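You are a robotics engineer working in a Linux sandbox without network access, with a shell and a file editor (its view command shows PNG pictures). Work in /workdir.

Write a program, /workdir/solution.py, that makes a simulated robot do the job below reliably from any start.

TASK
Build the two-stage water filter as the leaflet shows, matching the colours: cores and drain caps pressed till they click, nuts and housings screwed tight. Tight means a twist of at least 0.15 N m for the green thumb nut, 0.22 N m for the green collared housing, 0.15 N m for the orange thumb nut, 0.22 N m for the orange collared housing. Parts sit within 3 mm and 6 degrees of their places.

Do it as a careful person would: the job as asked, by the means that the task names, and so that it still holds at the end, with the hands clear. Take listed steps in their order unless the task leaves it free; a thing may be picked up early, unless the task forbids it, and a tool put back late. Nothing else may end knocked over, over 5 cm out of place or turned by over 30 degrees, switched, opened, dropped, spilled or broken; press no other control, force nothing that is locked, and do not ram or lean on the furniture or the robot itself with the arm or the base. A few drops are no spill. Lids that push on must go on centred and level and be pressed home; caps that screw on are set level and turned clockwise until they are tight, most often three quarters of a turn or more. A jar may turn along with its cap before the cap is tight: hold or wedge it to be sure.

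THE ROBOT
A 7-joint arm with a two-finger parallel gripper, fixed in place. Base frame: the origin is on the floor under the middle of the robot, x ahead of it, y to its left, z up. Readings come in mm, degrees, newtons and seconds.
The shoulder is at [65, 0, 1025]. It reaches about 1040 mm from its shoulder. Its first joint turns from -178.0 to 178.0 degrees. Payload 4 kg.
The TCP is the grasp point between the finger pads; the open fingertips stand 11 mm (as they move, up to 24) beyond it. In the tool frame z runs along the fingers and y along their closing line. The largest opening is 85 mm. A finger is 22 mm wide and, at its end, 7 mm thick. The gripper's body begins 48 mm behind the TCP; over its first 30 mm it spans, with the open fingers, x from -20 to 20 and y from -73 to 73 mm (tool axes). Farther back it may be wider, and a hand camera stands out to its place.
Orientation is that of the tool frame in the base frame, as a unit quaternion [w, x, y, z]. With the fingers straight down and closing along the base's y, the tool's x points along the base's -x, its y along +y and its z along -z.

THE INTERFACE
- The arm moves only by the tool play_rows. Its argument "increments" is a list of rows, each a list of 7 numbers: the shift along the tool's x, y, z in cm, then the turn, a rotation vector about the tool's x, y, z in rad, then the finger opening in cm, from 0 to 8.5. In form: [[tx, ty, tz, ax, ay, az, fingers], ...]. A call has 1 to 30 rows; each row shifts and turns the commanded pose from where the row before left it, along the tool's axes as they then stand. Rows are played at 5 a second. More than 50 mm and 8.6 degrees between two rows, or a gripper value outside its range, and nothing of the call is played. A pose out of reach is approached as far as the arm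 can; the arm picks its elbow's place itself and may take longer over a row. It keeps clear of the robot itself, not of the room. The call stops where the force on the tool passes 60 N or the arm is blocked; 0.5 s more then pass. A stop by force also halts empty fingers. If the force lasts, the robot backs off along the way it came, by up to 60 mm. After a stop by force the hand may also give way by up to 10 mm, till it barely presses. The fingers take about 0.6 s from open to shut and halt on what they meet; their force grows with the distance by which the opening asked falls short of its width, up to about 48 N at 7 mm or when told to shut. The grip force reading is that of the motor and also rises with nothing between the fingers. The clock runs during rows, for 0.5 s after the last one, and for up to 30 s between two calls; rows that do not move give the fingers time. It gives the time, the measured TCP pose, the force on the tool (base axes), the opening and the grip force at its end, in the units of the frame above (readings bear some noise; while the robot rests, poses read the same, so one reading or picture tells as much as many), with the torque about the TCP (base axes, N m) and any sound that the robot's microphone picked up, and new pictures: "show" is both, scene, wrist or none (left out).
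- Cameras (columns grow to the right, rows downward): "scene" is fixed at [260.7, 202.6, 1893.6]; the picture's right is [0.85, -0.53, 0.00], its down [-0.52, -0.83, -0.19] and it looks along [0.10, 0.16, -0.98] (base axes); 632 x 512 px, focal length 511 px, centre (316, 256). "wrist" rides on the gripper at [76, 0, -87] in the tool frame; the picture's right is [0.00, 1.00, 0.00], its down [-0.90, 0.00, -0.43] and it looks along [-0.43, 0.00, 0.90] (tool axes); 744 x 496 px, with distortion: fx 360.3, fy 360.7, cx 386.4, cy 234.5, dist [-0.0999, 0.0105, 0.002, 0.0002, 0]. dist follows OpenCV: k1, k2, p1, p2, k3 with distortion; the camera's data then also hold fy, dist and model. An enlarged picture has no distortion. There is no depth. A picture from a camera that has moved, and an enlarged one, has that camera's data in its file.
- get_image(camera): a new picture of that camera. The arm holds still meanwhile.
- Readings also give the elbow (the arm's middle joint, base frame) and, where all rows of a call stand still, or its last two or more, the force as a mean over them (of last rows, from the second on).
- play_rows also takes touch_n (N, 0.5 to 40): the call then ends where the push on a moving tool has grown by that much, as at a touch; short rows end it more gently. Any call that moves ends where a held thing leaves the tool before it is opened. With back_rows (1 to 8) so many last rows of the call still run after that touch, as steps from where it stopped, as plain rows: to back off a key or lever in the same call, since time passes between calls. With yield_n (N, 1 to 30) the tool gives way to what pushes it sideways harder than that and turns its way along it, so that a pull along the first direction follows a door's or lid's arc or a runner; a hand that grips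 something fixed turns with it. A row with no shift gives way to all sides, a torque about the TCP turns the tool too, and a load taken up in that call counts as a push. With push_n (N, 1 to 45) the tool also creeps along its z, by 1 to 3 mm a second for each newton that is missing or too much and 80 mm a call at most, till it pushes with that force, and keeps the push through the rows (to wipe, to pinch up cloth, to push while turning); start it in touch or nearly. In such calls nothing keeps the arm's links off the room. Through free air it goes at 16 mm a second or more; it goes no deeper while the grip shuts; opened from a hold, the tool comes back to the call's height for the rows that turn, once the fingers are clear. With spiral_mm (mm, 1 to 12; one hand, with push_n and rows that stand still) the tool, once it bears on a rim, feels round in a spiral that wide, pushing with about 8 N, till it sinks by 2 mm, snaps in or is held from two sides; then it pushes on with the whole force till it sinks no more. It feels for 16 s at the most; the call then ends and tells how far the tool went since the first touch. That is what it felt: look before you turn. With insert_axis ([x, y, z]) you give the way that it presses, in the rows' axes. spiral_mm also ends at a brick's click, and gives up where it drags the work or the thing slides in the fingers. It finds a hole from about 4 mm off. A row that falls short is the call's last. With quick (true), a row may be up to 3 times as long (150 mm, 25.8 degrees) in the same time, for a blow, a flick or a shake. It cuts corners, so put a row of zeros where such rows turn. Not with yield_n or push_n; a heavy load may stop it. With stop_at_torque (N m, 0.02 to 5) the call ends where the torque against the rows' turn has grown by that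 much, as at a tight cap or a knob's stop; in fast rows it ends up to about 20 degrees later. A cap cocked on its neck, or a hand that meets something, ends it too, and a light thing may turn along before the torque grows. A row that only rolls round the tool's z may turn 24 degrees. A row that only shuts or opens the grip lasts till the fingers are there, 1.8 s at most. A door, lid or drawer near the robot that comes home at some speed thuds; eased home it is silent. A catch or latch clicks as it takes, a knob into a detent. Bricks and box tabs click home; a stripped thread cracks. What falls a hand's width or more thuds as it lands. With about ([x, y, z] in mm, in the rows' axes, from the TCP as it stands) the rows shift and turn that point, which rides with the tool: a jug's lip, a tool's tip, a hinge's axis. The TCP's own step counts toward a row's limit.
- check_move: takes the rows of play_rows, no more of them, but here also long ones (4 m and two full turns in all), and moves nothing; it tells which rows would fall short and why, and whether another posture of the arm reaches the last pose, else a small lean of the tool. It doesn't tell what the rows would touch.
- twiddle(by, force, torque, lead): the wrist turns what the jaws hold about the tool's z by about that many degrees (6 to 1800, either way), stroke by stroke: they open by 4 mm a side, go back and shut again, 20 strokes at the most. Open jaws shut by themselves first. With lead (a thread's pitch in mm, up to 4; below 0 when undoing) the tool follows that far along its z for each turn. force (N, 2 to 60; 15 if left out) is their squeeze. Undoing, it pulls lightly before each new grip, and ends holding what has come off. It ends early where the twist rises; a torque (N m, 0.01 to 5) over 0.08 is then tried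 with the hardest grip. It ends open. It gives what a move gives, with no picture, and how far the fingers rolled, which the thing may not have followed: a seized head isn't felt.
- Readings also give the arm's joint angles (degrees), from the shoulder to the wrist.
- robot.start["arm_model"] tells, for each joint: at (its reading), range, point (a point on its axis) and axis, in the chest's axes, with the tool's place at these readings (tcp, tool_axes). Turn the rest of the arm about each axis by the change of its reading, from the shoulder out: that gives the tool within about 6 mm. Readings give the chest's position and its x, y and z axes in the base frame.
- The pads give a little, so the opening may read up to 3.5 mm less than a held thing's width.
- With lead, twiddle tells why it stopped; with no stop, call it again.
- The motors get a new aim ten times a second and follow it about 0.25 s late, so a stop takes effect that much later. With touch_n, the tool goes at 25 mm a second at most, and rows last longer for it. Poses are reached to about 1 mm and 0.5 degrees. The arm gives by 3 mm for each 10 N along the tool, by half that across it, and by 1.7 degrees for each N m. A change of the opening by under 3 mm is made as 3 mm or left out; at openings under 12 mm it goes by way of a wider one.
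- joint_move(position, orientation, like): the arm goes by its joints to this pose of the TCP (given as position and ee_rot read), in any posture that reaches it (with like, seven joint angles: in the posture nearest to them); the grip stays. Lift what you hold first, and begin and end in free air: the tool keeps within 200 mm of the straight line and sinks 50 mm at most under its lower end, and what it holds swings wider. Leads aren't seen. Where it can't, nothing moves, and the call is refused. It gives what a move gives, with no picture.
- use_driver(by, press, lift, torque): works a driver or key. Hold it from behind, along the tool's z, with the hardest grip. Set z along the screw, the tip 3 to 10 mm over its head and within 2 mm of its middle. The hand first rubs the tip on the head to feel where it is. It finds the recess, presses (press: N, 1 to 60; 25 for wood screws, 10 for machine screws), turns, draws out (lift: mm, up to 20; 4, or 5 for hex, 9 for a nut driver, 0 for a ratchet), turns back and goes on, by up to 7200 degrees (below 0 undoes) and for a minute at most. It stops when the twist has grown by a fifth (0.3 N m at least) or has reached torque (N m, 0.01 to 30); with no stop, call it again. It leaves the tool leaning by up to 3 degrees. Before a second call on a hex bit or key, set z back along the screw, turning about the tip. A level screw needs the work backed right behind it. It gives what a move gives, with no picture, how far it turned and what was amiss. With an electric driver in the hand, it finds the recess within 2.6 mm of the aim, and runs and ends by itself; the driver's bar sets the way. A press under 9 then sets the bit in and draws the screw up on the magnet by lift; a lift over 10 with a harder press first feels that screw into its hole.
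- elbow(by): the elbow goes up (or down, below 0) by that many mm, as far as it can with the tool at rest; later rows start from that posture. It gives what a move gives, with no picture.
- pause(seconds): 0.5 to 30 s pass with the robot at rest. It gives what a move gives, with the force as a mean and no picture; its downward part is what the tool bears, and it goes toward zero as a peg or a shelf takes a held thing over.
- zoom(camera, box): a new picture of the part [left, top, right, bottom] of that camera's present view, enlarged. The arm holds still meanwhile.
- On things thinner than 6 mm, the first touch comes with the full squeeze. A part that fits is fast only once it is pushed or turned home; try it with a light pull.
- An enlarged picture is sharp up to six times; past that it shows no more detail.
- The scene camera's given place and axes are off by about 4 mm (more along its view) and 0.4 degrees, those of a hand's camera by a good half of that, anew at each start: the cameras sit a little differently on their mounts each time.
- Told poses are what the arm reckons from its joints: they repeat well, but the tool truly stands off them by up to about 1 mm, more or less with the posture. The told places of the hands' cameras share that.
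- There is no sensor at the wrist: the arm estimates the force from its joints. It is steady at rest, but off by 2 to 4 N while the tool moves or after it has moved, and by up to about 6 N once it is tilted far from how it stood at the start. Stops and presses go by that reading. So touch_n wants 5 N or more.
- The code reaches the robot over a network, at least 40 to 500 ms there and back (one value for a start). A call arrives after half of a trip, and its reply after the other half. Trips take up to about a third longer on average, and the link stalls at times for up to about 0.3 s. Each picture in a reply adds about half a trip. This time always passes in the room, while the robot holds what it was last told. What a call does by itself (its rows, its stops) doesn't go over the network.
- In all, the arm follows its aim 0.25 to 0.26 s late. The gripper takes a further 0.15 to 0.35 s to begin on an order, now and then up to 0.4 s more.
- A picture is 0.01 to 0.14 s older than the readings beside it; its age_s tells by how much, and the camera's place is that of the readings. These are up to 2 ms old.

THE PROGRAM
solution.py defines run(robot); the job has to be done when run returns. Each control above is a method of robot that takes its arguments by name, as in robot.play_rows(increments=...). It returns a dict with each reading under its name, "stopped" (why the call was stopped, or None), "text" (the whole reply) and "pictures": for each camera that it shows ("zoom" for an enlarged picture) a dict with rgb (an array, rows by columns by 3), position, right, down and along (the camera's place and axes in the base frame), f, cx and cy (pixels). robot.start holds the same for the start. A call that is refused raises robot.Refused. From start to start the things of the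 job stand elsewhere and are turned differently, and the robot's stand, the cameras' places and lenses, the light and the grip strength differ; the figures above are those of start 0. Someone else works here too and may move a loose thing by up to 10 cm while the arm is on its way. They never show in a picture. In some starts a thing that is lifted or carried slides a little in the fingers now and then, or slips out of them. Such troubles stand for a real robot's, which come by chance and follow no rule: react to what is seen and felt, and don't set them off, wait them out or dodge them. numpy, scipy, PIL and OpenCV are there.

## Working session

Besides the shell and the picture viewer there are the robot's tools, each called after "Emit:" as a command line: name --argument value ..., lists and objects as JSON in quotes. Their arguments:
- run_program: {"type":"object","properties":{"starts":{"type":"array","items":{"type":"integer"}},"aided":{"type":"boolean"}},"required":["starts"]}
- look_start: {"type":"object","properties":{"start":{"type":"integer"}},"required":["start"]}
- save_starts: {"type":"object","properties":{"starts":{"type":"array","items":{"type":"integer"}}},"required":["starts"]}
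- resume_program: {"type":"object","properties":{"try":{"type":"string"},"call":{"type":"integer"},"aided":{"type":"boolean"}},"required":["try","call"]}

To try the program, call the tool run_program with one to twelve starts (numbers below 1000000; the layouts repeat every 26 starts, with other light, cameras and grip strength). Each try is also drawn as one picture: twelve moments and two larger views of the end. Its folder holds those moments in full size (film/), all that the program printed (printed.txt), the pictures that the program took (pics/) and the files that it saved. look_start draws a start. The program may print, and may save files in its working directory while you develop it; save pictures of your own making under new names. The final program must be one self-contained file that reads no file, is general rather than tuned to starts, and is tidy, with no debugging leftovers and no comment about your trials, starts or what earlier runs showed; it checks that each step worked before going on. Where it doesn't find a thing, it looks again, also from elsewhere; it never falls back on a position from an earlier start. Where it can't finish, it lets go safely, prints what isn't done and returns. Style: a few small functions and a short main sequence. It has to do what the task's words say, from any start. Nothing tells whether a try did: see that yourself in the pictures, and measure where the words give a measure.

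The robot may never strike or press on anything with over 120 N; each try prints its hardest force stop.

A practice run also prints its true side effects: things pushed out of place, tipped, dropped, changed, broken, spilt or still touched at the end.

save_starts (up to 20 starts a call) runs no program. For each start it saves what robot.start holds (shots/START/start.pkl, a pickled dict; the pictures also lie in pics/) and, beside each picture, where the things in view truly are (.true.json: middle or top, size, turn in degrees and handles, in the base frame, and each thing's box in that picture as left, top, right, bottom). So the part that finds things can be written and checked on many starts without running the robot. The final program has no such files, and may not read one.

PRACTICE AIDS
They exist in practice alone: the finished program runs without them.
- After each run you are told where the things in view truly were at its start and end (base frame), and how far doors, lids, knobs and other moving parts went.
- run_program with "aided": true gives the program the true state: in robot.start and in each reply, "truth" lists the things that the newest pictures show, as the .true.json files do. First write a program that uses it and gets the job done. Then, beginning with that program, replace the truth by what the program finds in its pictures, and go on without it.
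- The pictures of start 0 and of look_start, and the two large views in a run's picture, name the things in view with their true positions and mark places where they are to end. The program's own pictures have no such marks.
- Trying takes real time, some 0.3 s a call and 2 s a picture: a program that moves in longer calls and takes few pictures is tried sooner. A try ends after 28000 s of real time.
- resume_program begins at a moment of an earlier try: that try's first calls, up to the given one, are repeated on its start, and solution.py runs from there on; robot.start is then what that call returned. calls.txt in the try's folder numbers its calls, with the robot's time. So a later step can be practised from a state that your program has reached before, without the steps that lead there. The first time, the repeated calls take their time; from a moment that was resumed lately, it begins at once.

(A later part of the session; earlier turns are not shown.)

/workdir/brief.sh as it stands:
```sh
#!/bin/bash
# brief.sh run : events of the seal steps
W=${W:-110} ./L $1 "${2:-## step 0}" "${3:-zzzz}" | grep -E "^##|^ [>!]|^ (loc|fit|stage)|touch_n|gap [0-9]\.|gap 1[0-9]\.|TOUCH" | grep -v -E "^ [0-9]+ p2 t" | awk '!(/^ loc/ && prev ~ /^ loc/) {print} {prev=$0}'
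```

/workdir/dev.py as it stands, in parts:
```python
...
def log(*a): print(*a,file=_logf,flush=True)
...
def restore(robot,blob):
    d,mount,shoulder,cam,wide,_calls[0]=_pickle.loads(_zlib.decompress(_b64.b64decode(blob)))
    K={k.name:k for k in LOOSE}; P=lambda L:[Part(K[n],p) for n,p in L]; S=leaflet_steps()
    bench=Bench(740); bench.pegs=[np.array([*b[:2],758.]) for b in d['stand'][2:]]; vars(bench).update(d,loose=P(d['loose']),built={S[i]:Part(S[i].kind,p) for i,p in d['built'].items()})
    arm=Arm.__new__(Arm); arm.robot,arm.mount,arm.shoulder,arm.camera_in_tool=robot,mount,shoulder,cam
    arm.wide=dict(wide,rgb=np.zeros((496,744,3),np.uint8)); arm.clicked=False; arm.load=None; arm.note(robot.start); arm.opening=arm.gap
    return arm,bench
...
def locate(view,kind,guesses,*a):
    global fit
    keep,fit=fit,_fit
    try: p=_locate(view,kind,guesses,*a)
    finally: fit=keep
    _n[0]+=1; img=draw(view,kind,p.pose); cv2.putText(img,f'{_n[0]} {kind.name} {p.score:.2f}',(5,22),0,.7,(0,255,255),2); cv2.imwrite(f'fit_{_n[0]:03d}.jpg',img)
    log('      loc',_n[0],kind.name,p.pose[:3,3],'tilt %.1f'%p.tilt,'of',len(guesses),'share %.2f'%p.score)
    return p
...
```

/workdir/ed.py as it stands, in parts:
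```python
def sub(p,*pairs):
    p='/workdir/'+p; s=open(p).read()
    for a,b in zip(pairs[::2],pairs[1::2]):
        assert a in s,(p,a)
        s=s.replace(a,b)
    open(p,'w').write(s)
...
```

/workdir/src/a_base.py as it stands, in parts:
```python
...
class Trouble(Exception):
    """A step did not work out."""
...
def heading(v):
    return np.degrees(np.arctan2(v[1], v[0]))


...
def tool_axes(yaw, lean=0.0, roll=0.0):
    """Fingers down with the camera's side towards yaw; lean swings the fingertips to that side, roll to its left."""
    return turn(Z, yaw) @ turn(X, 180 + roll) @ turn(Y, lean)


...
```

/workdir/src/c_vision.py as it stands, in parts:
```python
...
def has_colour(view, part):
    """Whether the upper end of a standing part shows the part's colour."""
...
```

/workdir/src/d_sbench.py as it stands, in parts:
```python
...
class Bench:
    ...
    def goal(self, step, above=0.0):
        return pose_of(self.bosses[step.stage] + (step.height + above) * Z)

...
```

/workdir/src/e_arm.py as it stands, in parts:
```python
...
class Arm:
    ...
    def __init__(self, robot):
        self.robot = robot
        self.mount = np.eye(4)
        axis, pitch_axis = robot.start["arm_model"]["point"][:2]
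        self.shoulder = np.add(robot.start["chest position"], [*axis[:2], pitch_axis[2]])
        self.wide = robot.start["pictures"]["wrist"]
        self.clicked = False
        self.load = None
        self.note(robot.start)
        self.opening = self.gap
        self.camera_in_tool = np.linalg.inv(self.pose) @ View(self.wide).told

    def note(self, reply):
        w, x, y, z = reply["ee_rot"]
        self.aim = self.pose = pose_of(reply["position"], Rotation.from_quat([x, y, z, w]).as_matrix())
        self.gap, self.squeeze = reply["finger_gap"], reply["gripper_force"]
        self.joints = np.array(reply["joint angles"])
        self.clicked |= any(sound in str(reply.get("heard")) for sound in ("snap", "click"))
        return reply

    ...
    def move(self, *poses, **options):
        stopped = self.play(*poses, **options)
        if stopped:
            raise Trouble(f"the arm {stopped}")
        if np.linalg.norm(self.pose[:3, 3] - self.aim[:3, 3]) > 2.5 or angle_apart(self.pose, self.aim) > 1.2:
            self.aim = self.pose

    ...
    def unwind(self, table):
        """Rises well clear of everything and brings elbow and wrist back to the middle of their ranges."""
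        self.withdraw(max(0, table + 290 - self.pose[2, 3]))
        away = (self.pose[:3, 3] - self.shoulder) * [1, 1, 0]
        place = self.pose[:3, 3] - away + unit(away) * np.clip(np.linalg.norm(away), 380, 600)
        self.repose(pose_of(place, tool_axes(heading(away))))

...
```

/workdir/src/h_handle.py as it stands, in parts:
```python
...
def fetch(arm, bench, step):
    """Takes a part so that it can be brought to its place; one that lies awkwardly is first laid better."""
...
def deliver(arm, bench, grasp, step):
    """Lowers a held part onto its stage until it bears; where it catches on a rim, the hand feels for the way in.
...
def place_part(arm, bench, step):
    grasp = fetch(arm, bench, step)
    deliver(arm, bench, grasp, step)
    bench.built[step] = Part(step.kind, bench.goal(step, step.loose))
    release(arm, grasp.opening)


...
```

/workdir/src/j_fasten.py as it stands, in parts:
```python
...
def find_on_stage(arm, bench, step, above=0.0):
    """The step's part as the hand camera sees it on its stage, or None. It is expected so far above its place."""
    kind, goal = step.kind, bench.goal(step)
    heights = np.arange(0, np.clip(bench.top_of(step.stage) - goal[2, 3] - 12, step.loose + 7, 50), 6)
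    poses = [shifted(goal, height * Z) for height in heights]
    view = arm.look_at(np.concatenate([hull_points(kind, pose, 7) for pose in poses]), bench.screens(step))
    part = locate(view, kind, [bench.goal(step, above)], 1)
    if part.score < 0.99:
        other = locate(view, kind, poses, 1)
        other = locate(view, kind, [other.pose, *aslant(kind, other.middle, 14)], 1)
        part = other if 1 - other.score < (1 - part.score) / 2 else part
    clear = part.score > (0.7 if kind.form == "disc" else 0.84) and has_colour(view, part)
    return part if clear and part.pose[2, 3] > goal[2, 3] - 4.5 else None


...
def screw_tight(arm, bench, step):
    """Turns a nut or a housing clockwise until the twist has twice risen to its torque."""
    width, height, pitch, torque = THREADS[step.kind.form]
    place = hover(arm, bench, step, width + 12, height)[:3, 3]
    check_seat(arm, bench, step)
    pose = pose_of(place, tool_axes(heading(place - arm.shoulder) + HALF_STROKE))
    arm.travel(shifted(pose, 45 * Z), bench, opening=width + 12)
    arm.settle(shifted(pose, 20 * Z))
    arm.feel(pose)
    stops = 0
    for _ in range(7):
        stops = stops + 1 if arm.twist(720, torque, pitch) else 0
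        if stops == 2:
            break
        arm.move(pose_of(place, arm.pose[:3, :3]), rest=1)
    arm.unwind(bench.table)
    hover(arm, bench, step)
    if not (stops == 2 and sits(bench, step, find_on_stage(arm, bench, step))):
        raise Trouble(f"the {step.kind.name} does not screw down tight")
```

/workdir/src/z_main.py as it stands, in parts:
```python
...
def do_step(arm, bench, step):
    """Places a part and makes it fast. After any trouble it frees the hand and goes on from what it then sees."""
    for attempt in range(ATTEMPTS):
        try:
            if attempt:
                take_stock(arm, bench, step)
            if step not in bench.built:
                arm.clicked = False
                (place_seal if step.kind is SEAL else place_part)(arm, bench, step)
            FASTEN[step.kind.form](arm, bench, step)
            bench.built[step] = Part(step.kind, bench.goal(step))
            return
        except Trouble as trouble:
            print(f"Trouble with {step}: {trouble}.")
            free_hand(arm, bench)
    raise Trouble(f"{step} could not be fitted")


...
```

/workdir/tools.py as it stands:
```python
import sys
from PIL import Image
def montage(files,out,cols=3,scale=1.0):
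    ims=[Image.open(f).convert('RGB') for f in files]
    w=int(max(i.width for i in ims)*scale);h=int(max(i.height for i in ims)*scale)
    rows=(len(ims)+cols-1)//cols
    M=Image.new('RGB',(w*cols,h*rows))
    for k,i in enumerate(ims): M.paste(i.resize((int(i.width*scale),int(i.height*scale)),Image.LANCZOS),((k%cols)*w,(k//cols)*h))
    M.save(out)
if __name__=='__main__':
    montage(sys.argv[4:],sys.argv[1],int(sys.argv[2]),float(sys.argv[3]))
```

View /tmp/m.png

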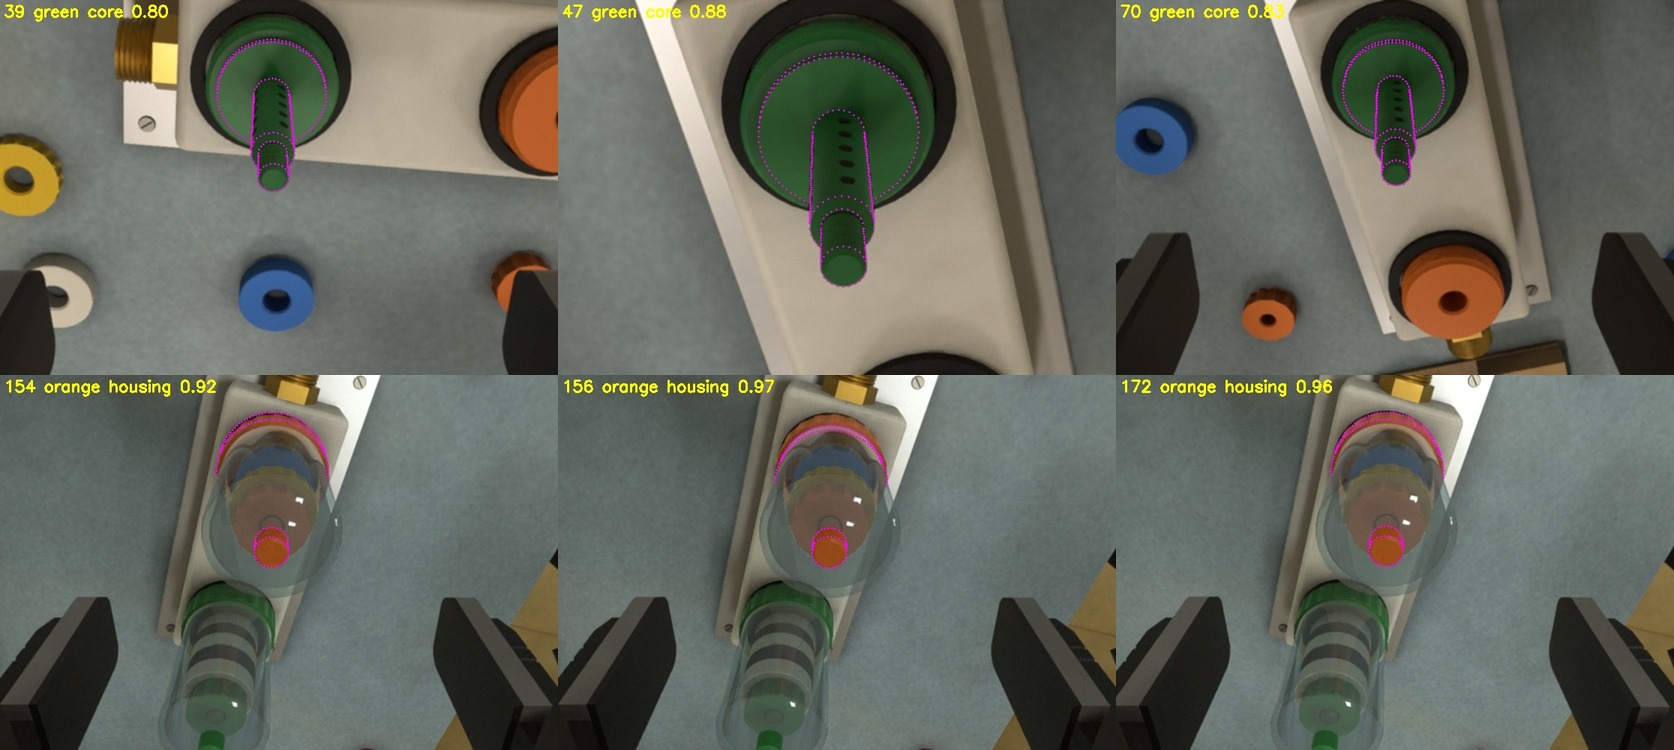

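```bash
cd /workdir && cat > /tmp/st.py <<'E'
import re,glob,collections,numpy as np
pos=collections.defaultdict(list); neg=[]
for f in sorted(glob.glob('runs/0*/log.txt')):
    if int(f.split('/')[1][:3])<42: continue
    L=open(f).read().split('\n'); ctx=''
    for i,l in enumerate(L):
        if l.startswith(' > '): ctx=l.split()[1]
        if l.startswith('   stage'):
            locs=[];j=i-1
            while L[j].lstrip().startswith('loc'):
                m=re.match(r'\s+loc (\d+) (\w+ \w+) \[([^\]]*)\] tilt ([\d.]+) of (\d+) share ([\d.]+)',L[j]); locs.insert(0,m); j-=1
            kind=locs[0][2]; sh=[float(m[6]) for m in locs]
            if 'None' in l: neg.append((kind,f.split('/')[1],ctx,locs[0][1],sh))
            else:
                pos[kind].append((sh[0],float(l.split()[-1]),f.split('/')[1],locs[0][1],l.strip()))
for k,v in sorted(pos.items()):
    a=np.array([x[0] for x in v]); print(k,len(v),np.round(np.percentile(a,[0,2,10,50,90]),2),'alt used',sum(x[0]!=x[1] for x in v))
    if 'seal' not in k:
        for x in v:
            if x[0]!=x[1]: print('     ',x)
for n in sorted(neg): print(n)
E
python3 /tmp/st.py
```

```text
black disc 54 [0.93 0.94 0.96 0.99 1.  ] alt used 7
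      (0.96, 0.98, '043_start61', '67', 'stage [0.4 0.3 1. ] tilt 1.6 0.98')
      (0.98, 1.0, '043_start61', '103', 'stage [-2.6  0.1  1.1] tilt 8.6 1.00')
      (0.99, 1.0, '043_start62', '107', 'stage [0.7 0.6 2.2] tilt 7.6 1.00')
      (0.99, 1.0, '043_start64', '101', 'stage [-0.2  0.5 -0.5] tilt 1.0 1.00')
      (0.99, 1.0, '051_start104', '95', 'stage [-0.5 -0.2 -0.5] tilt 2.0 1.00')
      (0.98, 0.99, '051_start107', '99', 'stage [-0.1 -1.3  0.5] tilt 2.7 0.99')
      (0.98, 0.99, '051_start78', '103', 'stage [-0.1 -0.1 -0.5] tilt 1.6 0.99')
black seal 259 [0.56 0.75 0.85 1.   1.  ] alt used 79
blue disc 65 [0.77 0.78 0.84 0.93 1.  ] alt used 3
      (0.97, 0.99, '043_start63', '88', 'stage [-0.5  1.5  2.4] tilt 2.0 0.99')
      (0.96, 1.0, '043_start64', '80', 'stage [ 0.1 -0.7  1.3] tilt 3.7 1.00')
      (0.92, 0.99, '051_start90', '78', 'stage [1.1 0.  1.7] tilt 0.4 0.99')
green core 47 [0.85 0.85 0.86 0.89 0.93] alt used 0
green housing 46 [0.94 0.95 0.96 0.98 1.  ] alt used 2
      (0.95, 0.98, '051_start104', '142', 'stage [ 0.1 -0.5  1.7] tilt 0.8 0.98')
      (0.98, 0.99, '051_start90', '142', 'stage [-3.5  0.6  0.3] tilt 2.0 0.99')
green nut 44 [0.97 0.97 0.98 1.   1.  ] alt used 2
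      (0.97, 0.99, '051_start104', '121', 'stage [-0.9 -0.2  7.7] tilt 1.3 0.99')
      (0.98, 0.99, '051_start78', '129', 'stage [-0.5 -0.2  7.6] tilt 1.1 0.99')
orange core 42 [0.87 0.88 0.88 0.91 0.94] alt used 0
orange housing 50 [0.91 0.92 0.93 0.96 0.99] alt used 9
      (0.96, 0.99, '043_start58', '144', 'stage [-3.6  0.6 -0.9] tilt 1.8 0.99')
      (0.97, 1.0, '043_start62', '164', 'stage [-1.9  3.1 -0.5] tilt 1.8 1.00')
      (0.94, 0.98, '043_start81', '158', 'stage [-5.6  3.   2.6] tilt 4.3 0.98')
      (0.92, 0.97, '051_start107', '154', 'stage [-5.2  2.7  3.4] tilt 4.4 0.97')
      (0.92, 0.97, '051_start107', '160', 'stage [-5.3  2.6  3.5] tilt 4.3 0.97')
      (0.93, 0.97, '051_start107', '163', 'stage [-5.3  2.8  4.6] tilt 4.6 0.97')
      (0.95, 0.98, '051_start107', '166', 'stage [-5.4  2.8  3.7] tilt 4.5 0.98')
      (0.93, 0.97, '051_start59', '153', 'stage [-0.3  0.1  7.6] tilt 0.5 0.97')
      (0.98, 0.99, '051_start88', '148', 'stage [ 0.4  3.9 -0.2] tilt 2.1 0.99')
orange nut 44 [0.98 0.99 0.99 1.   1.  ] alt used 0
red cap 84 [0.91 0.92 0.93 0.96 1.  ] alt used 11
      (0.95, 0.98, '043_start53', '163', 'stage [ 0.3 -0.3  1.7] tilt 1.0 0.98')
      (0.98, 1.0, '043_start61', '162', 'stage [-0.5  1.  -0.4] tilt 2.8 1.00')
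      (0.98, 0.99, '043_start63', '152', 'stage [-0.3  0.1  1.2] tilt 0.7 0.99')
      (0.93, 0.97, '043_start81', '168', 'stage [ 0.1 -0.3  1.1] tilt 0.3 0.97')
      (0.98, 1.0, '043_start81', '175', 'stage [-0.5  0.   0.9] tilt 1.0 1.00')
      (0.94, 0.98, '051_start107', '189', 'stage [-1.  -0.2  0.3] tilt 1.8 0.98')
      (0.95, 0.98, '051_start56', '170', 'stage [ 0.5 -0.4  2.1] tilt 1.6 0.98')
      (0.98, 0.99, '051_start59', '176', 'stage [-0.4 -0.1  0.5] tilt 0.2 0.99')
      (0.96, 0.98, '051_start89', '145', 'stage [0.2 0.2 1.6] tilt 0.4 0.98')
      (0.97, 0.99, '051_start89', '158', 'stage [ 0.2 -0.1  0.5] tilt 1.4 0.99')
      (0.98, 0.99, '051_start90', '167', 'stage [0.1 0.  2.5] tilt 1.0 0.99')
white disc 72 [0.68 0.82 0.88 0.96 0.99] alt used 7
      (0.68, 0.87, '043_start60', '101', 'stage [ 0.3 -0.7  1.6] tilt 2.3 0.87')
      (0.97, 1.0, '043_start63', '104', 'stage [-0.2 -0.2  0.9] tilt 1.6 1.00')
      (0.97, 1.0, '043_start63', '107', 'stage [-0.2 -0.1  1. ] tilt 1.6 1.00')
      (0.9, 0.99, '043_start64', '87', 'stage [-0.8  1.1  0.7] tilt 0.4 0.99')
      (0.94, 0.99, '043_start64', '115', 'stage [-0.4 -0.2  0.6] tilt 2.5 0.99')
      (0.96, 0.98, '051_start106', '112', 'stage [-0.5 -0.2  0. ] tilt 1.3 0.98')
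      (0.91, 0.98, '051_start107', '113', 'stage [0.5 0.3 1.4] tilt 3.3 0.98')
yellow disc 44 [0.98 0.99 0.99 1.   1.  ] alt used 1
      (0.99, 1.0, '051_start78', '64', 'stage [-0.7 -0.4 -0.9] tilt 1.6 1.00')
('black seal', '043_start59', 'take_stock', '18', [0.5, 0.47, 0.51])
('black seal', '043_start59', 'take_stock', '21', [0.53, 0.55, 0.54])
('black seal', '043_start59', 'take_stock', '24', [0.49, 0.49, 0.43])
('black seal', '043_start59', 'take_stock', '27', [0.37, 0.46, 0.45])
('black seal', '043_start59', 'take_stock', '30', [0.46, 0.48, 0.44])
('black seal', '043_start59', 'take_stock', '33', [0.46, 0.51, 0.46])
('black seal', '043_start59', 'take_stock', '36', [0.47, 0.49, 0.5])
('black seal', '043_start60', 'take_stock', '37', [0.47, 0.49, 0.5])
('black seal', '043_start78', 'drop_seal', '28', [0.47, 0.55, 0.59])
('black seal', '043_start78', 'drop_seal', '31', [0.44, 0.42, 0.45])
('black seal', '043_start78', 'take_stock', '34', [0.45, 0.48, 0.47])
('black seal', '043_start78', 'take_stock', '39', [0.45, 0.38, 0.38])
('black seal', '043_start78', 'take_stock', '44', [0.45, 0.39, 0.42])
('black seal', '043_start78', 'take_stock', '49', [0.49, 0.53, 0.56])
('black seal', '043_start78', 'take_stock', '54', [0.46, 0.47, 0.47])
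('black seal', '043_start78', 'take_stock', '59', [0.51, 0.52, 0.57])
('black seal', '043_start78', 'take_stock', '64', [0.45, 0.44, 0.47])
('black seal', '045_start59', 'take_stock', '25', [0.52, 0.48, 0.48])
('black seal', '045_start59', 'take_stock', '30', [0.5, 0.38, 0.53])
('black seal', '045_start59', 'take_stock', '35', [0.5, 0.5, 0.48])
('black seal', '045_start59', 'take_stock', '40', [0.52, 0.52, 0.53])
('black seal', '045_start59', 'take_stock', '45', [0.48, 0.5, 0.48])
('black seal', '045_start59', 'take_stock', '50', [0.51, 0.46, 0.51])
('black seal', '045_start59', 'take_stock', '55', [0.52, 0.53, 0.5])
('black seal', '045_start60', 'take_stock', '27', [0.51, 0.54, 0.53])
('black seal', '045_start60', 'take_stock', '32', [0.49, 0.48, 0.51])
('black seal', '045_start60', 'take_stock', '37', [0.51, 0.51, 0.51])
('black seal', '045_start60', 'take_stock', '42', [0.53, 0.53, 0.5])
('black seal', '045_start60', 'take_stock', '47', [0.53, 0.52, 0.53])
('black seal', '045_start60', 'take_stock', '52', [0.51, 0.5, 0.51])
('black seal', '045_start60', 'take_stock', '57', [0.53, 0.54, 0.53])
('black seal', '045_start78', 'take_stock', '25', [0.45, 0.45, 0.51])
('black seal', '045_start78', 'take_stock', '32', [0.47, 0.44, 0.51])
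('black seal', '045_start78', 'take_stock', '45', [0.47, 0.5, 0.51])
('black seal', '045_start78', 'take_stock', '51', [0.44, 0.44, 0.5])
('black seal', '045_start78', 'take_stock', '56', [0.45, 0.43, 0.46])
('black seal', '045_start78', 'take_stock', '61', [0.46, 0.46, 0.53])
('black seal', '045_start78', 'take_stock', '66', [0.44, 0.44, 0.56])
('black seal', '045_start82', 'take_stock', '25', [0.53, 0.45, 0.54])
('black seal', '045_start82', 'take_stock', '32', [0.5, 0.49, 0.5])
('black seal', '045_start82', 'take_stock', '37', [0.53, 0.49, 0.51])
('black seal', '045_start82', 'take_stock', '42', [0.39, 0.5, 0.47])
('black seal', '045_start82', 'take_stock', '49', [0.51, 0.52, 0.51])
('black seal', '045_start82', 'take_stock', '54', [0.53, 0.48, 0.55])
('black seal', '045_start82', 'take_stock', '59', [0.5, 0.46, 0.51])
('black seal', '045_start83', 'take_stock', '25', [0.52, 0.53, 0.57])
('black seal', '045_start83', 'take_stock', '34', [0.51, 0.51, 0.54])
('black seal', '045_start83', 'take_stock', '41', [0.54, 0.55, 0.53])
('black seal', '045_start83', 'take_stock', '48', [0.55, 0.55, 0.55])
('black seal', '045_start83', 'take_stock', '63', [0.56, 0.57, 0.56])
('black seal', '045_start83', 'take_stock', '68', [0.57, 0.56, 0.57])
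('black seal', '045_start83', 'take_stock', '73', [0.54, 0.55, 0.55])
('black seal', '045_start84', 'take_stock', '25', [0.47, 0.44, 0.48])
('black seal', '045_start84', 'take_stock', '30', [0.44, 0.45, 0.5])
('black seal', '045_start84', 'take_stock', '37', [0.46, 0.47, 0.5])
('black seal', '045_start84', 'take_stock', '42', [0.47, 0.52, 0.48])
('black seal', '045_start84', 'take_stock', '51', [0.45, 0.46, 0.47])
('black seal', '045_start84', 'take_stock', '56', [0.45, 0.46, 0.51])
('black seal', '045_start84', 'take_stock', '61', [0.47, 0.46, 0.51])
('black seal', '046_start60', 'drop_seal', '29', [0.48, 0.58, 0.57])
('black seal', '046_start60', 'drop_seal', '32', [0.48, 0.43, 0.48])
('black seal', '046_start60', 'take_stock', '35', [0.55, 0.53, 0.56])
('black seal', '046_start60', 'take_stock', '40', [0.53, 0.54, 0.56])
('black seal', '046_start78', 'drop_seal', '21', [0.3, 0.43, 0.44])
('black seal', '046_start78', 'drop_seal', '24', [0.47, 0.45, 0.49])
('black seal', '046_start78', 'take_stock', '27', [0.48, 0.5, 0.5])
('black seal', '046_start78', 'take_stock', '39', [0.44, 0.46, 0.46])
('black seal', '046_start78', 'take_stock', '43', [0.44, 0.41, 0.46])
('black seal', '048_start78', '', '1', [0.45, 0.46, 0.45])
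('black seal', '048_start78', '', '4', [0.44, 0.49, 0.5])
('black seal', '049_start60', '', '1', [0.48, 0.5, 0.57])
('black seal', '049_start60', '', '4', [0.51, 0.51, 0.58])
('black seal', '051_start53', 'take_stock', '29', [0.46, 0.49, 0.5])
('blue disc', '043_start61', 'take_stock', '91', [1.0])
('blue disc', '043_start81', 'take_stock', '109', [0.91, 0.91, 0.91])
('green core', '043_start56', 'take_stock', '36', [0.38, 0.42, 0.52])
('green core', '051_start87', 'in_hand', '39', [0.8, 0.83, 0.84])
('green core', '051_start87', 'take_stock', '42', [0.81, 0.81, 0.83])
('green core', '051_start87', 'take_stock', '50', [0.84, 0.83, 0.83])
('green core', '051_start87', 'take_stock', '53', [0.81, 0.81, 0.82])
('green core', '051_start87', 'take_stock', '61', [0.83, 0.84, 0.84])
('green core', '051_start87', 'take_stock', '70', [0.83, 0.83, 0.82])
('green core', '051_start87', 'take_stock', '73', [0.82, 0.82, 0.83])
('green core', '051_start87', 'take_stock', '81', [0.81, 0.81, 0.82])
('green housing', '043_start56', 'take_stock', '139', [0.73, 0.73, 0.73])
('green housing', '051_start104', 'take_stock', '132', [0.7, 0.77, 0.8])
('orange housing', '051_start90', 'take_stock', '150', [0.8, 0.8, 0.79])
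('red cap', '043_start58', 'take_stock', '158', [0.39, 0.31, 0.42])
('white disc', '043_start62', 'take_stock', '80', [0.99, 0.99, 0.99])
('white disc', '043_start81', 'take_stock', '60', [0.76, 0.81, 0.77])
('white disc', '051_start90', 'take_stock', '108', [1.0])
('white disc', '051_start90', 'take_stock', '110', [0.99])
('yellow disc', '051_start107', 'take_stock', '59', [0.72, 0.79, 0.77])
('yellow disc', '051_start53', 'take_stock', '115', [0.88, 0.88, 1.0])
```

```bash
cd /workdir && W=170 ./L 051_start90 "## step 17" "## step 18" | head -42; echo; W=150 ./brief.sh 051_start53 "## step 1" "## step 2" | head -40; cat runs/051_start*/log.txt | grep -c thud
```

```text
## step 17 the orange housing of the orange stage
 > approach orange housing
 499 p30 t 1437.0 [839.5, 34.3, 859.2] gap 85.1 0.1 
 500 p1 t 1437.8 [839.5, 34.3, 859.2] gap 85.1 0.1 
 fit 145 orange housing [856.3 60.2 769.1] tilt 92.1 moved [-0.1 -0.1 0.2] 0.1deg share 0.97
 < approach merit 1.2 ylr [56.9 42. -0. ] held [-35.9 0. -28.5] cpu 2.9
 > take
 503 p7 t 1442.8 [880.6, 98.7, 814.8] gap 64.4 0.1 
 504 p2 t 1443.8 [880.7, 98.3, 815.3] gap 64.4 0.0 
 505 p2 t 1444.8 [880.7, 98.4, 816.3] gap 64.4 0.1 
 506 p10 {'touch_n': 8} t 1447.4 [881.0, 98.0, 772.1] gap 64.4 0.2 
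 507 p2 t 1449.3 [880.7, 98.2, 772.5] gap 53.5 43.2 
 508 p6 {'touch_n': 20} t 1451.1 [880.7, 98.8, 797.2] gap 53.5 42.4 
 < take merit 1.2 ylr [57. 42. -0.1] held [-35.9 0.2 -27.6] cpu 0.0
 > set_down
 509 p30 t 1458.1 [294.3, 484.1, 920.2] gap 53.1 42.3 
 510 p6 t 1459.9 [222.2, 473.9, 829.4] gap 53.1 41.9 
 511 p20 {'touch_n': 6} t 1464.7 [222.1, 473.7, 774.9] gap 53.1 41.3 row 20: TOUCH 
 512 p2 t 1466.0 [222.1, 473.8, 774.9] gap 65.3 0.0 
 513 p4 t 1467.4 [221.8, 473.5, 845.7] gap 65.3 0.0 
 > approach orange housing
 514 p16 t 1471.8 [220.2, 476.5, 889.8] gap 85.1 0.0 
 fit 146 orange housing [266.9 455.4 769.1] tilt 92.1 moved [0.2 0. 0.3] 0.1deg share 1.00
 < approach merit 5.1 ylr [161.3 -36. -0. ] held [-41.5 0. 34.2] cpu 1.3
 > take
 517 p14 t 1477.0 [216.5, 473.2, 816.7] gap 65.3 0.0 
 518 p2 t 1478.0 [216.7, 473.2, 817.1] gap 65.3 0.1 
 519 p10 {'touch_n': 8} t 1480.7 [217.2, 472.8, 773.0] gap 65.3 0.0 
 520 p2 t 1482.5 [217.1, 472.8, 773.2] gap 52.8 43.3 
 521 p6 {'touch_n': 20} t 1484.3 [216.9, 473.1, 798.0] gap 52.8 41.7 
 < take merit 5.1 ylr [161.1 -36. -0.3] held [-40.3 -0.4 34.3] cpu 0.0
 > deliver
 522 p30 t 1491.1 [454.4, 358.6, 980.4] gap 52.8 42.5 
 523 p8 t 1493.3 [520.6, 301.0, 937.9] gap 52.8 41.3 
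 > in_hand
 fit 147 orange housing [522.2 312.5 889.7] tilt 3.0 moved [0.9 5.5 4.4] 3.0deg share 0.57
 fit 148 orange housing [522.3 310.4 884.5] tilt 5.7 moved [ 1. 3.5 -0.8] 5.8deg share 0.37
 fit 149 orange housing [523.7 319.8 897.5] tilt 13.4 moved [ 2.4 12.9 12.2] 13.5deg share 0.42
 ! in_hand the orange housing cannot be made out in the fingers
 ! deliver the orange housing cannot be made out in the fingers
 > free_hand
 525 p2 t 1494.6 [520.5, 301.0, 938.1] gap 52.8 42.4 

## step 1 the black seal of the orange stage
 > approach black seal
 fit 25 black seal [554.5 156.1 758.2] tilt 0.0 moved [0.1 0. 0.3] 0.0deg share 1.00
 > tip_seal
 83 p10 {'touch_n': 8} t 169.4 [554.0, 156.5, 774.9] gap 69.2 0.1 
 loc 26 black seal [560.5 147.7 756.8] tilt 25.8 of 13 share 1.00
 > pinch_seal
 89 p8 t 178.7 [547.4, 166.5, 822.1] gap 19.6 0.0 
 92 p8 {'touch_n': 6} t 183.0 [547.3, 166.4, 788.7] gap 19.6 0.1 
 94 p6 {'touch_n': 20} t 186.1 [548.1, 166.1, 814.0] gap 8.4 30.6 
 > drop_seal
 95 p11 t 188.9 [470.7, 289.6, 881.6] gap 8.4 16.7 
 loc 27 black seal [482.2 272. 847.4] tilt 28.3 of 6 share 0.99
 > set_down
 97 p22 t 194.5 [175.9, 414.5, 819.1] gap 8.4 17.0 
 98 p21 {'touch_n': 6} t 199.4 [176.1, 414.2, 764.2] gap 7.6 14.9 row 21: TOUCH 
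 100 p4 t 202.2 [176.0, 414.5, 834.3] gap 19.6 0.0 
 > approach black seal
 fit 28 black seal [181.6 437.9 740. ] tilt 0.0 moved [ 0.1 -0.1 0.1] 0.0deg share 1.00
 > pinch_seal
 109 p8 {'touch_n': 6} t 216.4 [169.2, 415.4, 764.1] gap 20.0 0.0 row 8: TOUCH 
 111 p6 {'touch_n': 20} t 219.3 [169.1, 415.6, 789.7] gap 3.6 0.1 row 6: the held thing left the tool 
 113 p1 {'touch_n': 20} t 221.1 [169.0, 415.6, 789.6] gap 3.6 0.0 
 ! pinch_seal the black seal slipped from the fingers
 > free_hand
 116 p4 t 224.6 [169.2, 416.0, 858.3] gap 13.6 0.1 
 117 p8 t 226.7 [169.2, 415.9, 1030.2] gap 13.6 0.0 
 118 join 0 t 231.0 [169.4, 415.7, 1030.3] gap 13.6 0.0 
 > take_stock
 loc 29 black seal [486. 269. 792.] tilt 12.6 of 1 share 0.46
 stage None
 > approach black seal
 > search black seal
 fit 32 black seal [180.4 436.2 740.3] tilt 0.0 moved [-0.2 -0.4 0.4] 0.0deg share 1.00
 > pinch_seal
 132 p8 {'touch_n': 6} t 268.0 [204.0, 428.2, 764.2] gap 20.0 0.0 row 8: TOUCH 
 134 p6 {'touch_n': 20} t 271.1 [203.5, 428.2, 789.0] gap 7.2 34.0 
 > drop_seal
 135 p18 t 275.3 [508.7, 261.4, 884.3] gap 7.2 34.2 
 loc 33 black seal [483.8 268.9 860.6] tilt 1.3 of 6 share 0.98
3
```

```bash
cd /workdir && python3 tools.py /tmp/m.png 3 0.8 runs/051_start90/fit_147.jpg runs/051_start90/fit_149.jpg runs/051_start90/fit_151.jpg; W=170 ./L 051_start90 "## step 17" "## step 18" | sed -n 42,80p; grep -n -B3 -A1 thud runs/051_start*/log.txt | cut -c1-190
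```

```text
 525 p2 t 1494.6 [520.5, 301.0, 938.1] gap 52.8 42.4 
 526 p5 t 1496.2 [521.0, 300.8, 1008.5] gap 52.8 42.3 
 > set_down
 527 p30 t 1502.8 [228.6, 466.3, 864.9] gap 52.5 41.8 
 528 p4 t 1504.3 [217.8, 473.2, 830.9] gap 52.5 42.7 
 529 p20 {'touch_n': 6} t 1508.1 [216.5, 473.5, 789.7] gap 52.5 42.4 row 16: TOUCH 
 530 p2 t 1509.3 [217.5, 474.0, 789.8] gap 64.4 0.0 
 531 p4 t 1510.7 [217.9, 474.1, 860.1] gap 64.4 0.0 
 532 p2 t 1511.9 [217.9, 474.1, 860.0] gap 74.2 0.0 
 533 p4 t 1513.2 [218.0, 473.8, 929.6] gap 74.2 0.1 
 534 p6 t 1515.2 [218.0, 474.1, 1030.4] gap 74.2 0.1 
 535 join 0 t 1519.0 [218.0, 474.3, 1030.3] gap 74.2 0.1 
 > take_stock
 536 p19 t 1523.8 [520.8, 306.3, 937.0] gap 85.1 0.0 
 loc 150 orange housing [517.8 311.7 792.3] tilt 7.0 of 1 share 0.80
 loc 151 orange housing [517.8 311.7 792.3] tilt 7.0 of 9 share 0.80
 loc 152 orange housing [516.9 311. 794.2] tilt 7.5 of 9 share 0.79
 stage None
 > approach orange housing
 538 p26 t 1532.1 [152.4, 495.3, 867.0] gap 85.1 0.1 
 fit 153 orange housing [273.3 454.8 768.6] tilt 92.0 moved [ 0.1 -0.2 -0.3] 0.1deg share 1.00
 < approach merit 5.4 ylr [-19. 36. -0.] held [41.4 -0. 34.3] cpu 1.2
 > take
 541 p8 t 1536.0 [222.5, 472.8, 817.4] gap 64.4 0.0 
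 542 p2 t 1536.9 [222.4, 473.0, 817.6] gap 64.4 0.0 
 543 p2 t 1537.9 [222.0, 473.0, 816.7] gap 64.4 0.0 
 544 p10 {'touch_n': 8} t 1540.5 [222.6, 472.3, 772.6] gap 64.4 0.0 
 545 p2 t 1542.6 [222.6, 472.4, 772.9] gap 52.5 42.4 
 546 p6 {'touch_n': 20} t 1544.4 [222.2, 473.0, 797.9] gap 52.5 42.7 
 < take merit 5.4 ylr [-18.9 36.2 -0.1] held [40.8 0.3 35.1] cpu 0.0
 > deliver
 547 p30 t 1551.3 [496.0, 381.2, 959.8] gap 52.5 42.7 
 548 p7 t 1553.3 [525.5, 302.3, 939.2] gap 52.5 42.8 
 > in_hand
 fit 154 orange housing [521. 307.4 886. ] tilt 0.6 moved [0.7 1.4 0.3] 0.6deg share 0.98
 fit 155 orange housing [521.5 306.9 886.5] tilt 1.2 moved [1.2 0.8 0.7] 1.1deg share 0.98
 fit 156 orange housing [521.6 306.8 886.6] tilt 1.5 moved [1.2 0.8 0.9] 1.3deg share 0.99
 < in_hand merit 5.4 ylr [-39.9 -56.1 -0.2] held [40.3 -1.2 35.3] cpu 0.2
 550 p2 t 1554.6 [525.0, 302.0, 923.3] gap 52.5 43.0 
runs/051_start104/log.txt-666-    433 play 6 {'touch_n': 20} t 1225.9 [785.9, 122.5, 798.0] F [-0.4, -1.9, -1.6] gap 53.1 49.2 q [ 12  70   7  32  -5  72 -12]  
runs/051_start104/log.txt-667- < take merit 1.3 ylr [-3.3  6.2 -0.2] held [-48.8   0.4  -1. ] cpu 0.0
runs/051_start104/log.txt-668- > set_down
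runs/051_start104/log.txt:669:    434 play 30  t 1232.6 [197.8, 480.5, 872.8] F [1.4, -1.7, 1.4] gap 0.0 16.3 q [ 51  40 -33  89  18  56  77] stopped in row 30: the held thing left the tool;
runs/051_start104/log.txt-670- ! set_down the arm stopped in row 30: the held thing left the tool
--
runs/051_start107/log.txt-307-    222 play 6 {'touch_n': 20} t 450.0 [515.7, 496.7, 789.9] F [1.0, 1.2, 1.2] gap 36.5 51.3 q [ 53  64  17  47 -16  70 -70]  
runs/051_start107/log.txt-308- < take merit 5.5 ylr [-29.9  -0.1   0.2] held [ 0.3  0.2 25.7] cpu 0.0
runs/051_start107/log.txt-309- > deliver
runs/051_start107/log.txt:310:    223 play 12  t 451.7 [513.7, 480.7, 901.9] F [0.3, 1.5, 1.6] gap 0.0 30.9 q [ 52  56  17  43 -14  82 -71] stopped in row 5: the held thing left the tool; th
runs/051_start107/log.txt-311- ! deliver the arm stopped in row 5: the held thing left the tool
--
runs/051_start53/log.txt-596-    404 play 6 {'touch_n': 20} t 777.1 [77.4, 580.0, 788.6] F [1.0, -1.6, 1.3] gap 36.0 39.8 q [ 84  52  -7  75   7  54 -53]  
runs/051_start53/log.txt-597- < take merit 5.7 ylr [39.8 -0.3 -0.1] held [ 0.9  0.1 23.8] cpu 0.0
runs/051_start53/log.txt-598- > deliver
runs/051_start53/log.txt:599:    405 play 25  t 780.8 [371.0, 432.1, 919.6] F [0.5, -0.3, 0.5] gap 0.0 29.0 q [ 49  37  -8  79   5  65 -18] stopped in row 16: the held thing left the tool; t
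runs/051_start53/log.txt-600- ! deliver the arm stopped in row 16: the held thing left the tool
```

View /tmp/m.png

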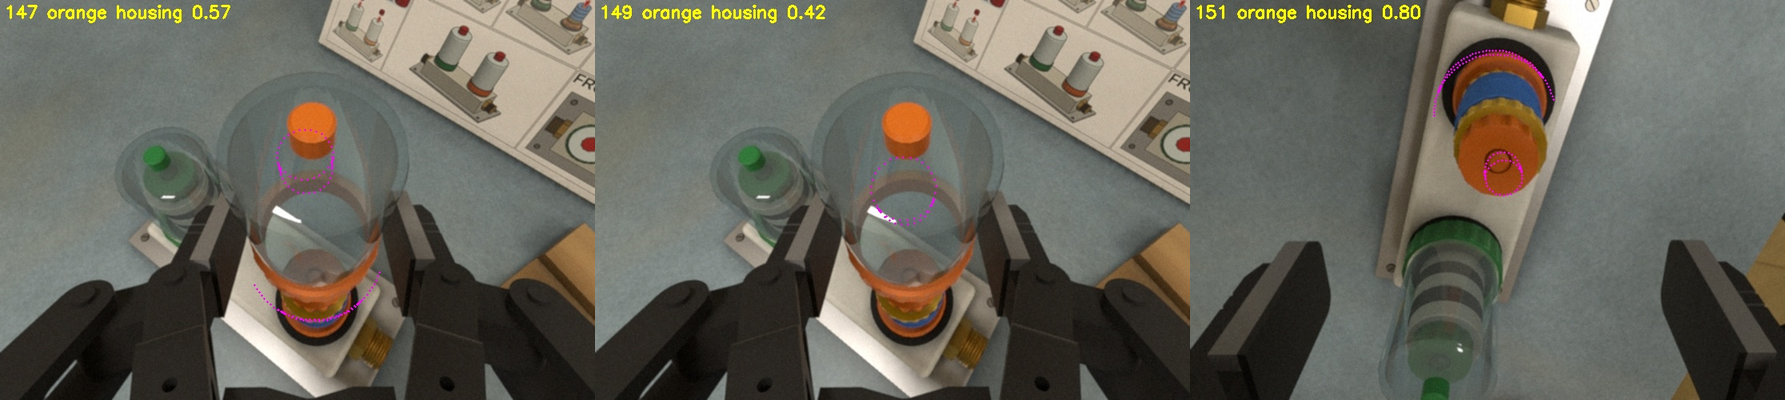

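```bash
cd /workdir && grep -h " twid " runs/051*/log.txt runs/043*/log.txt | sed -E "s/.*'lead': ([0-9.]+).* gap ([0-9]+)\..*/\1 \2/" | sort | uniq -c | tr '\n' ';'; python3 - <<'E'
from ed import *
sub('src/j_fasten.py','''    part = locate(view, kind, [bench.goal(step, above)], 1)
    if part.score < 0.99:
''','''    least, sure = (0.85, 0.88) if kind.glass else (0.68, 0.99)
    part = locate(view, kind, [bench.goal(step, above)], 1)
    if part.score < sure:
''','''    clear = part.score > (0.7 if kind.form == "disc" else 0.84) and has_colour(view, part)
''','''    clear = part.score > least and has_colour(view, part)
''','''        if stops == 2:
            break
        arm.move(''','''        if abs(arm.gap - width - 12) > 7:
            raise Trouble(f"what the fingers turn is not the {step.kind.name}")
        if stops == 2:
            break
        arm.move(''')
sub('src/e_arm.py','''        self.load = None
        self.note(robot.start)
''','''        self.load = None
        self.sides = itertools.cycle((0, 45, -45))
        self.note(robot.start)
''','''        """Rises well clear of everything and brings elbow and wrist back to the middle of their ranges."""
''','''        """Rises well clear of everything and eases elbow and wrist, with the camera on another side each time."""
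''','''tool_axes(heading(away))))''','''tool_axes(heading(away) + next(self.sides))))''')
sub('src/z_main.py','''                arm.clicked = False
''','')
sub('src/h_handle.py','''    grasp = fetch(arm, bench, step)
    deliver(''','''    grasp = fetch(arm, bench, step)
    arm.clicked = False
    deliver(''')
sub('dev.py','arm.load=None; arm.note','arm.load=None; arm.sides=itertools.cycle((0,45,-45)); arm.note')
E
python3 build.py exp.py
```

```text
    117 1.25 42;     37 1.25 43;     55 1.25 44;      1 2.0 0;     27 2.0 65;    103 2.0 66;
```

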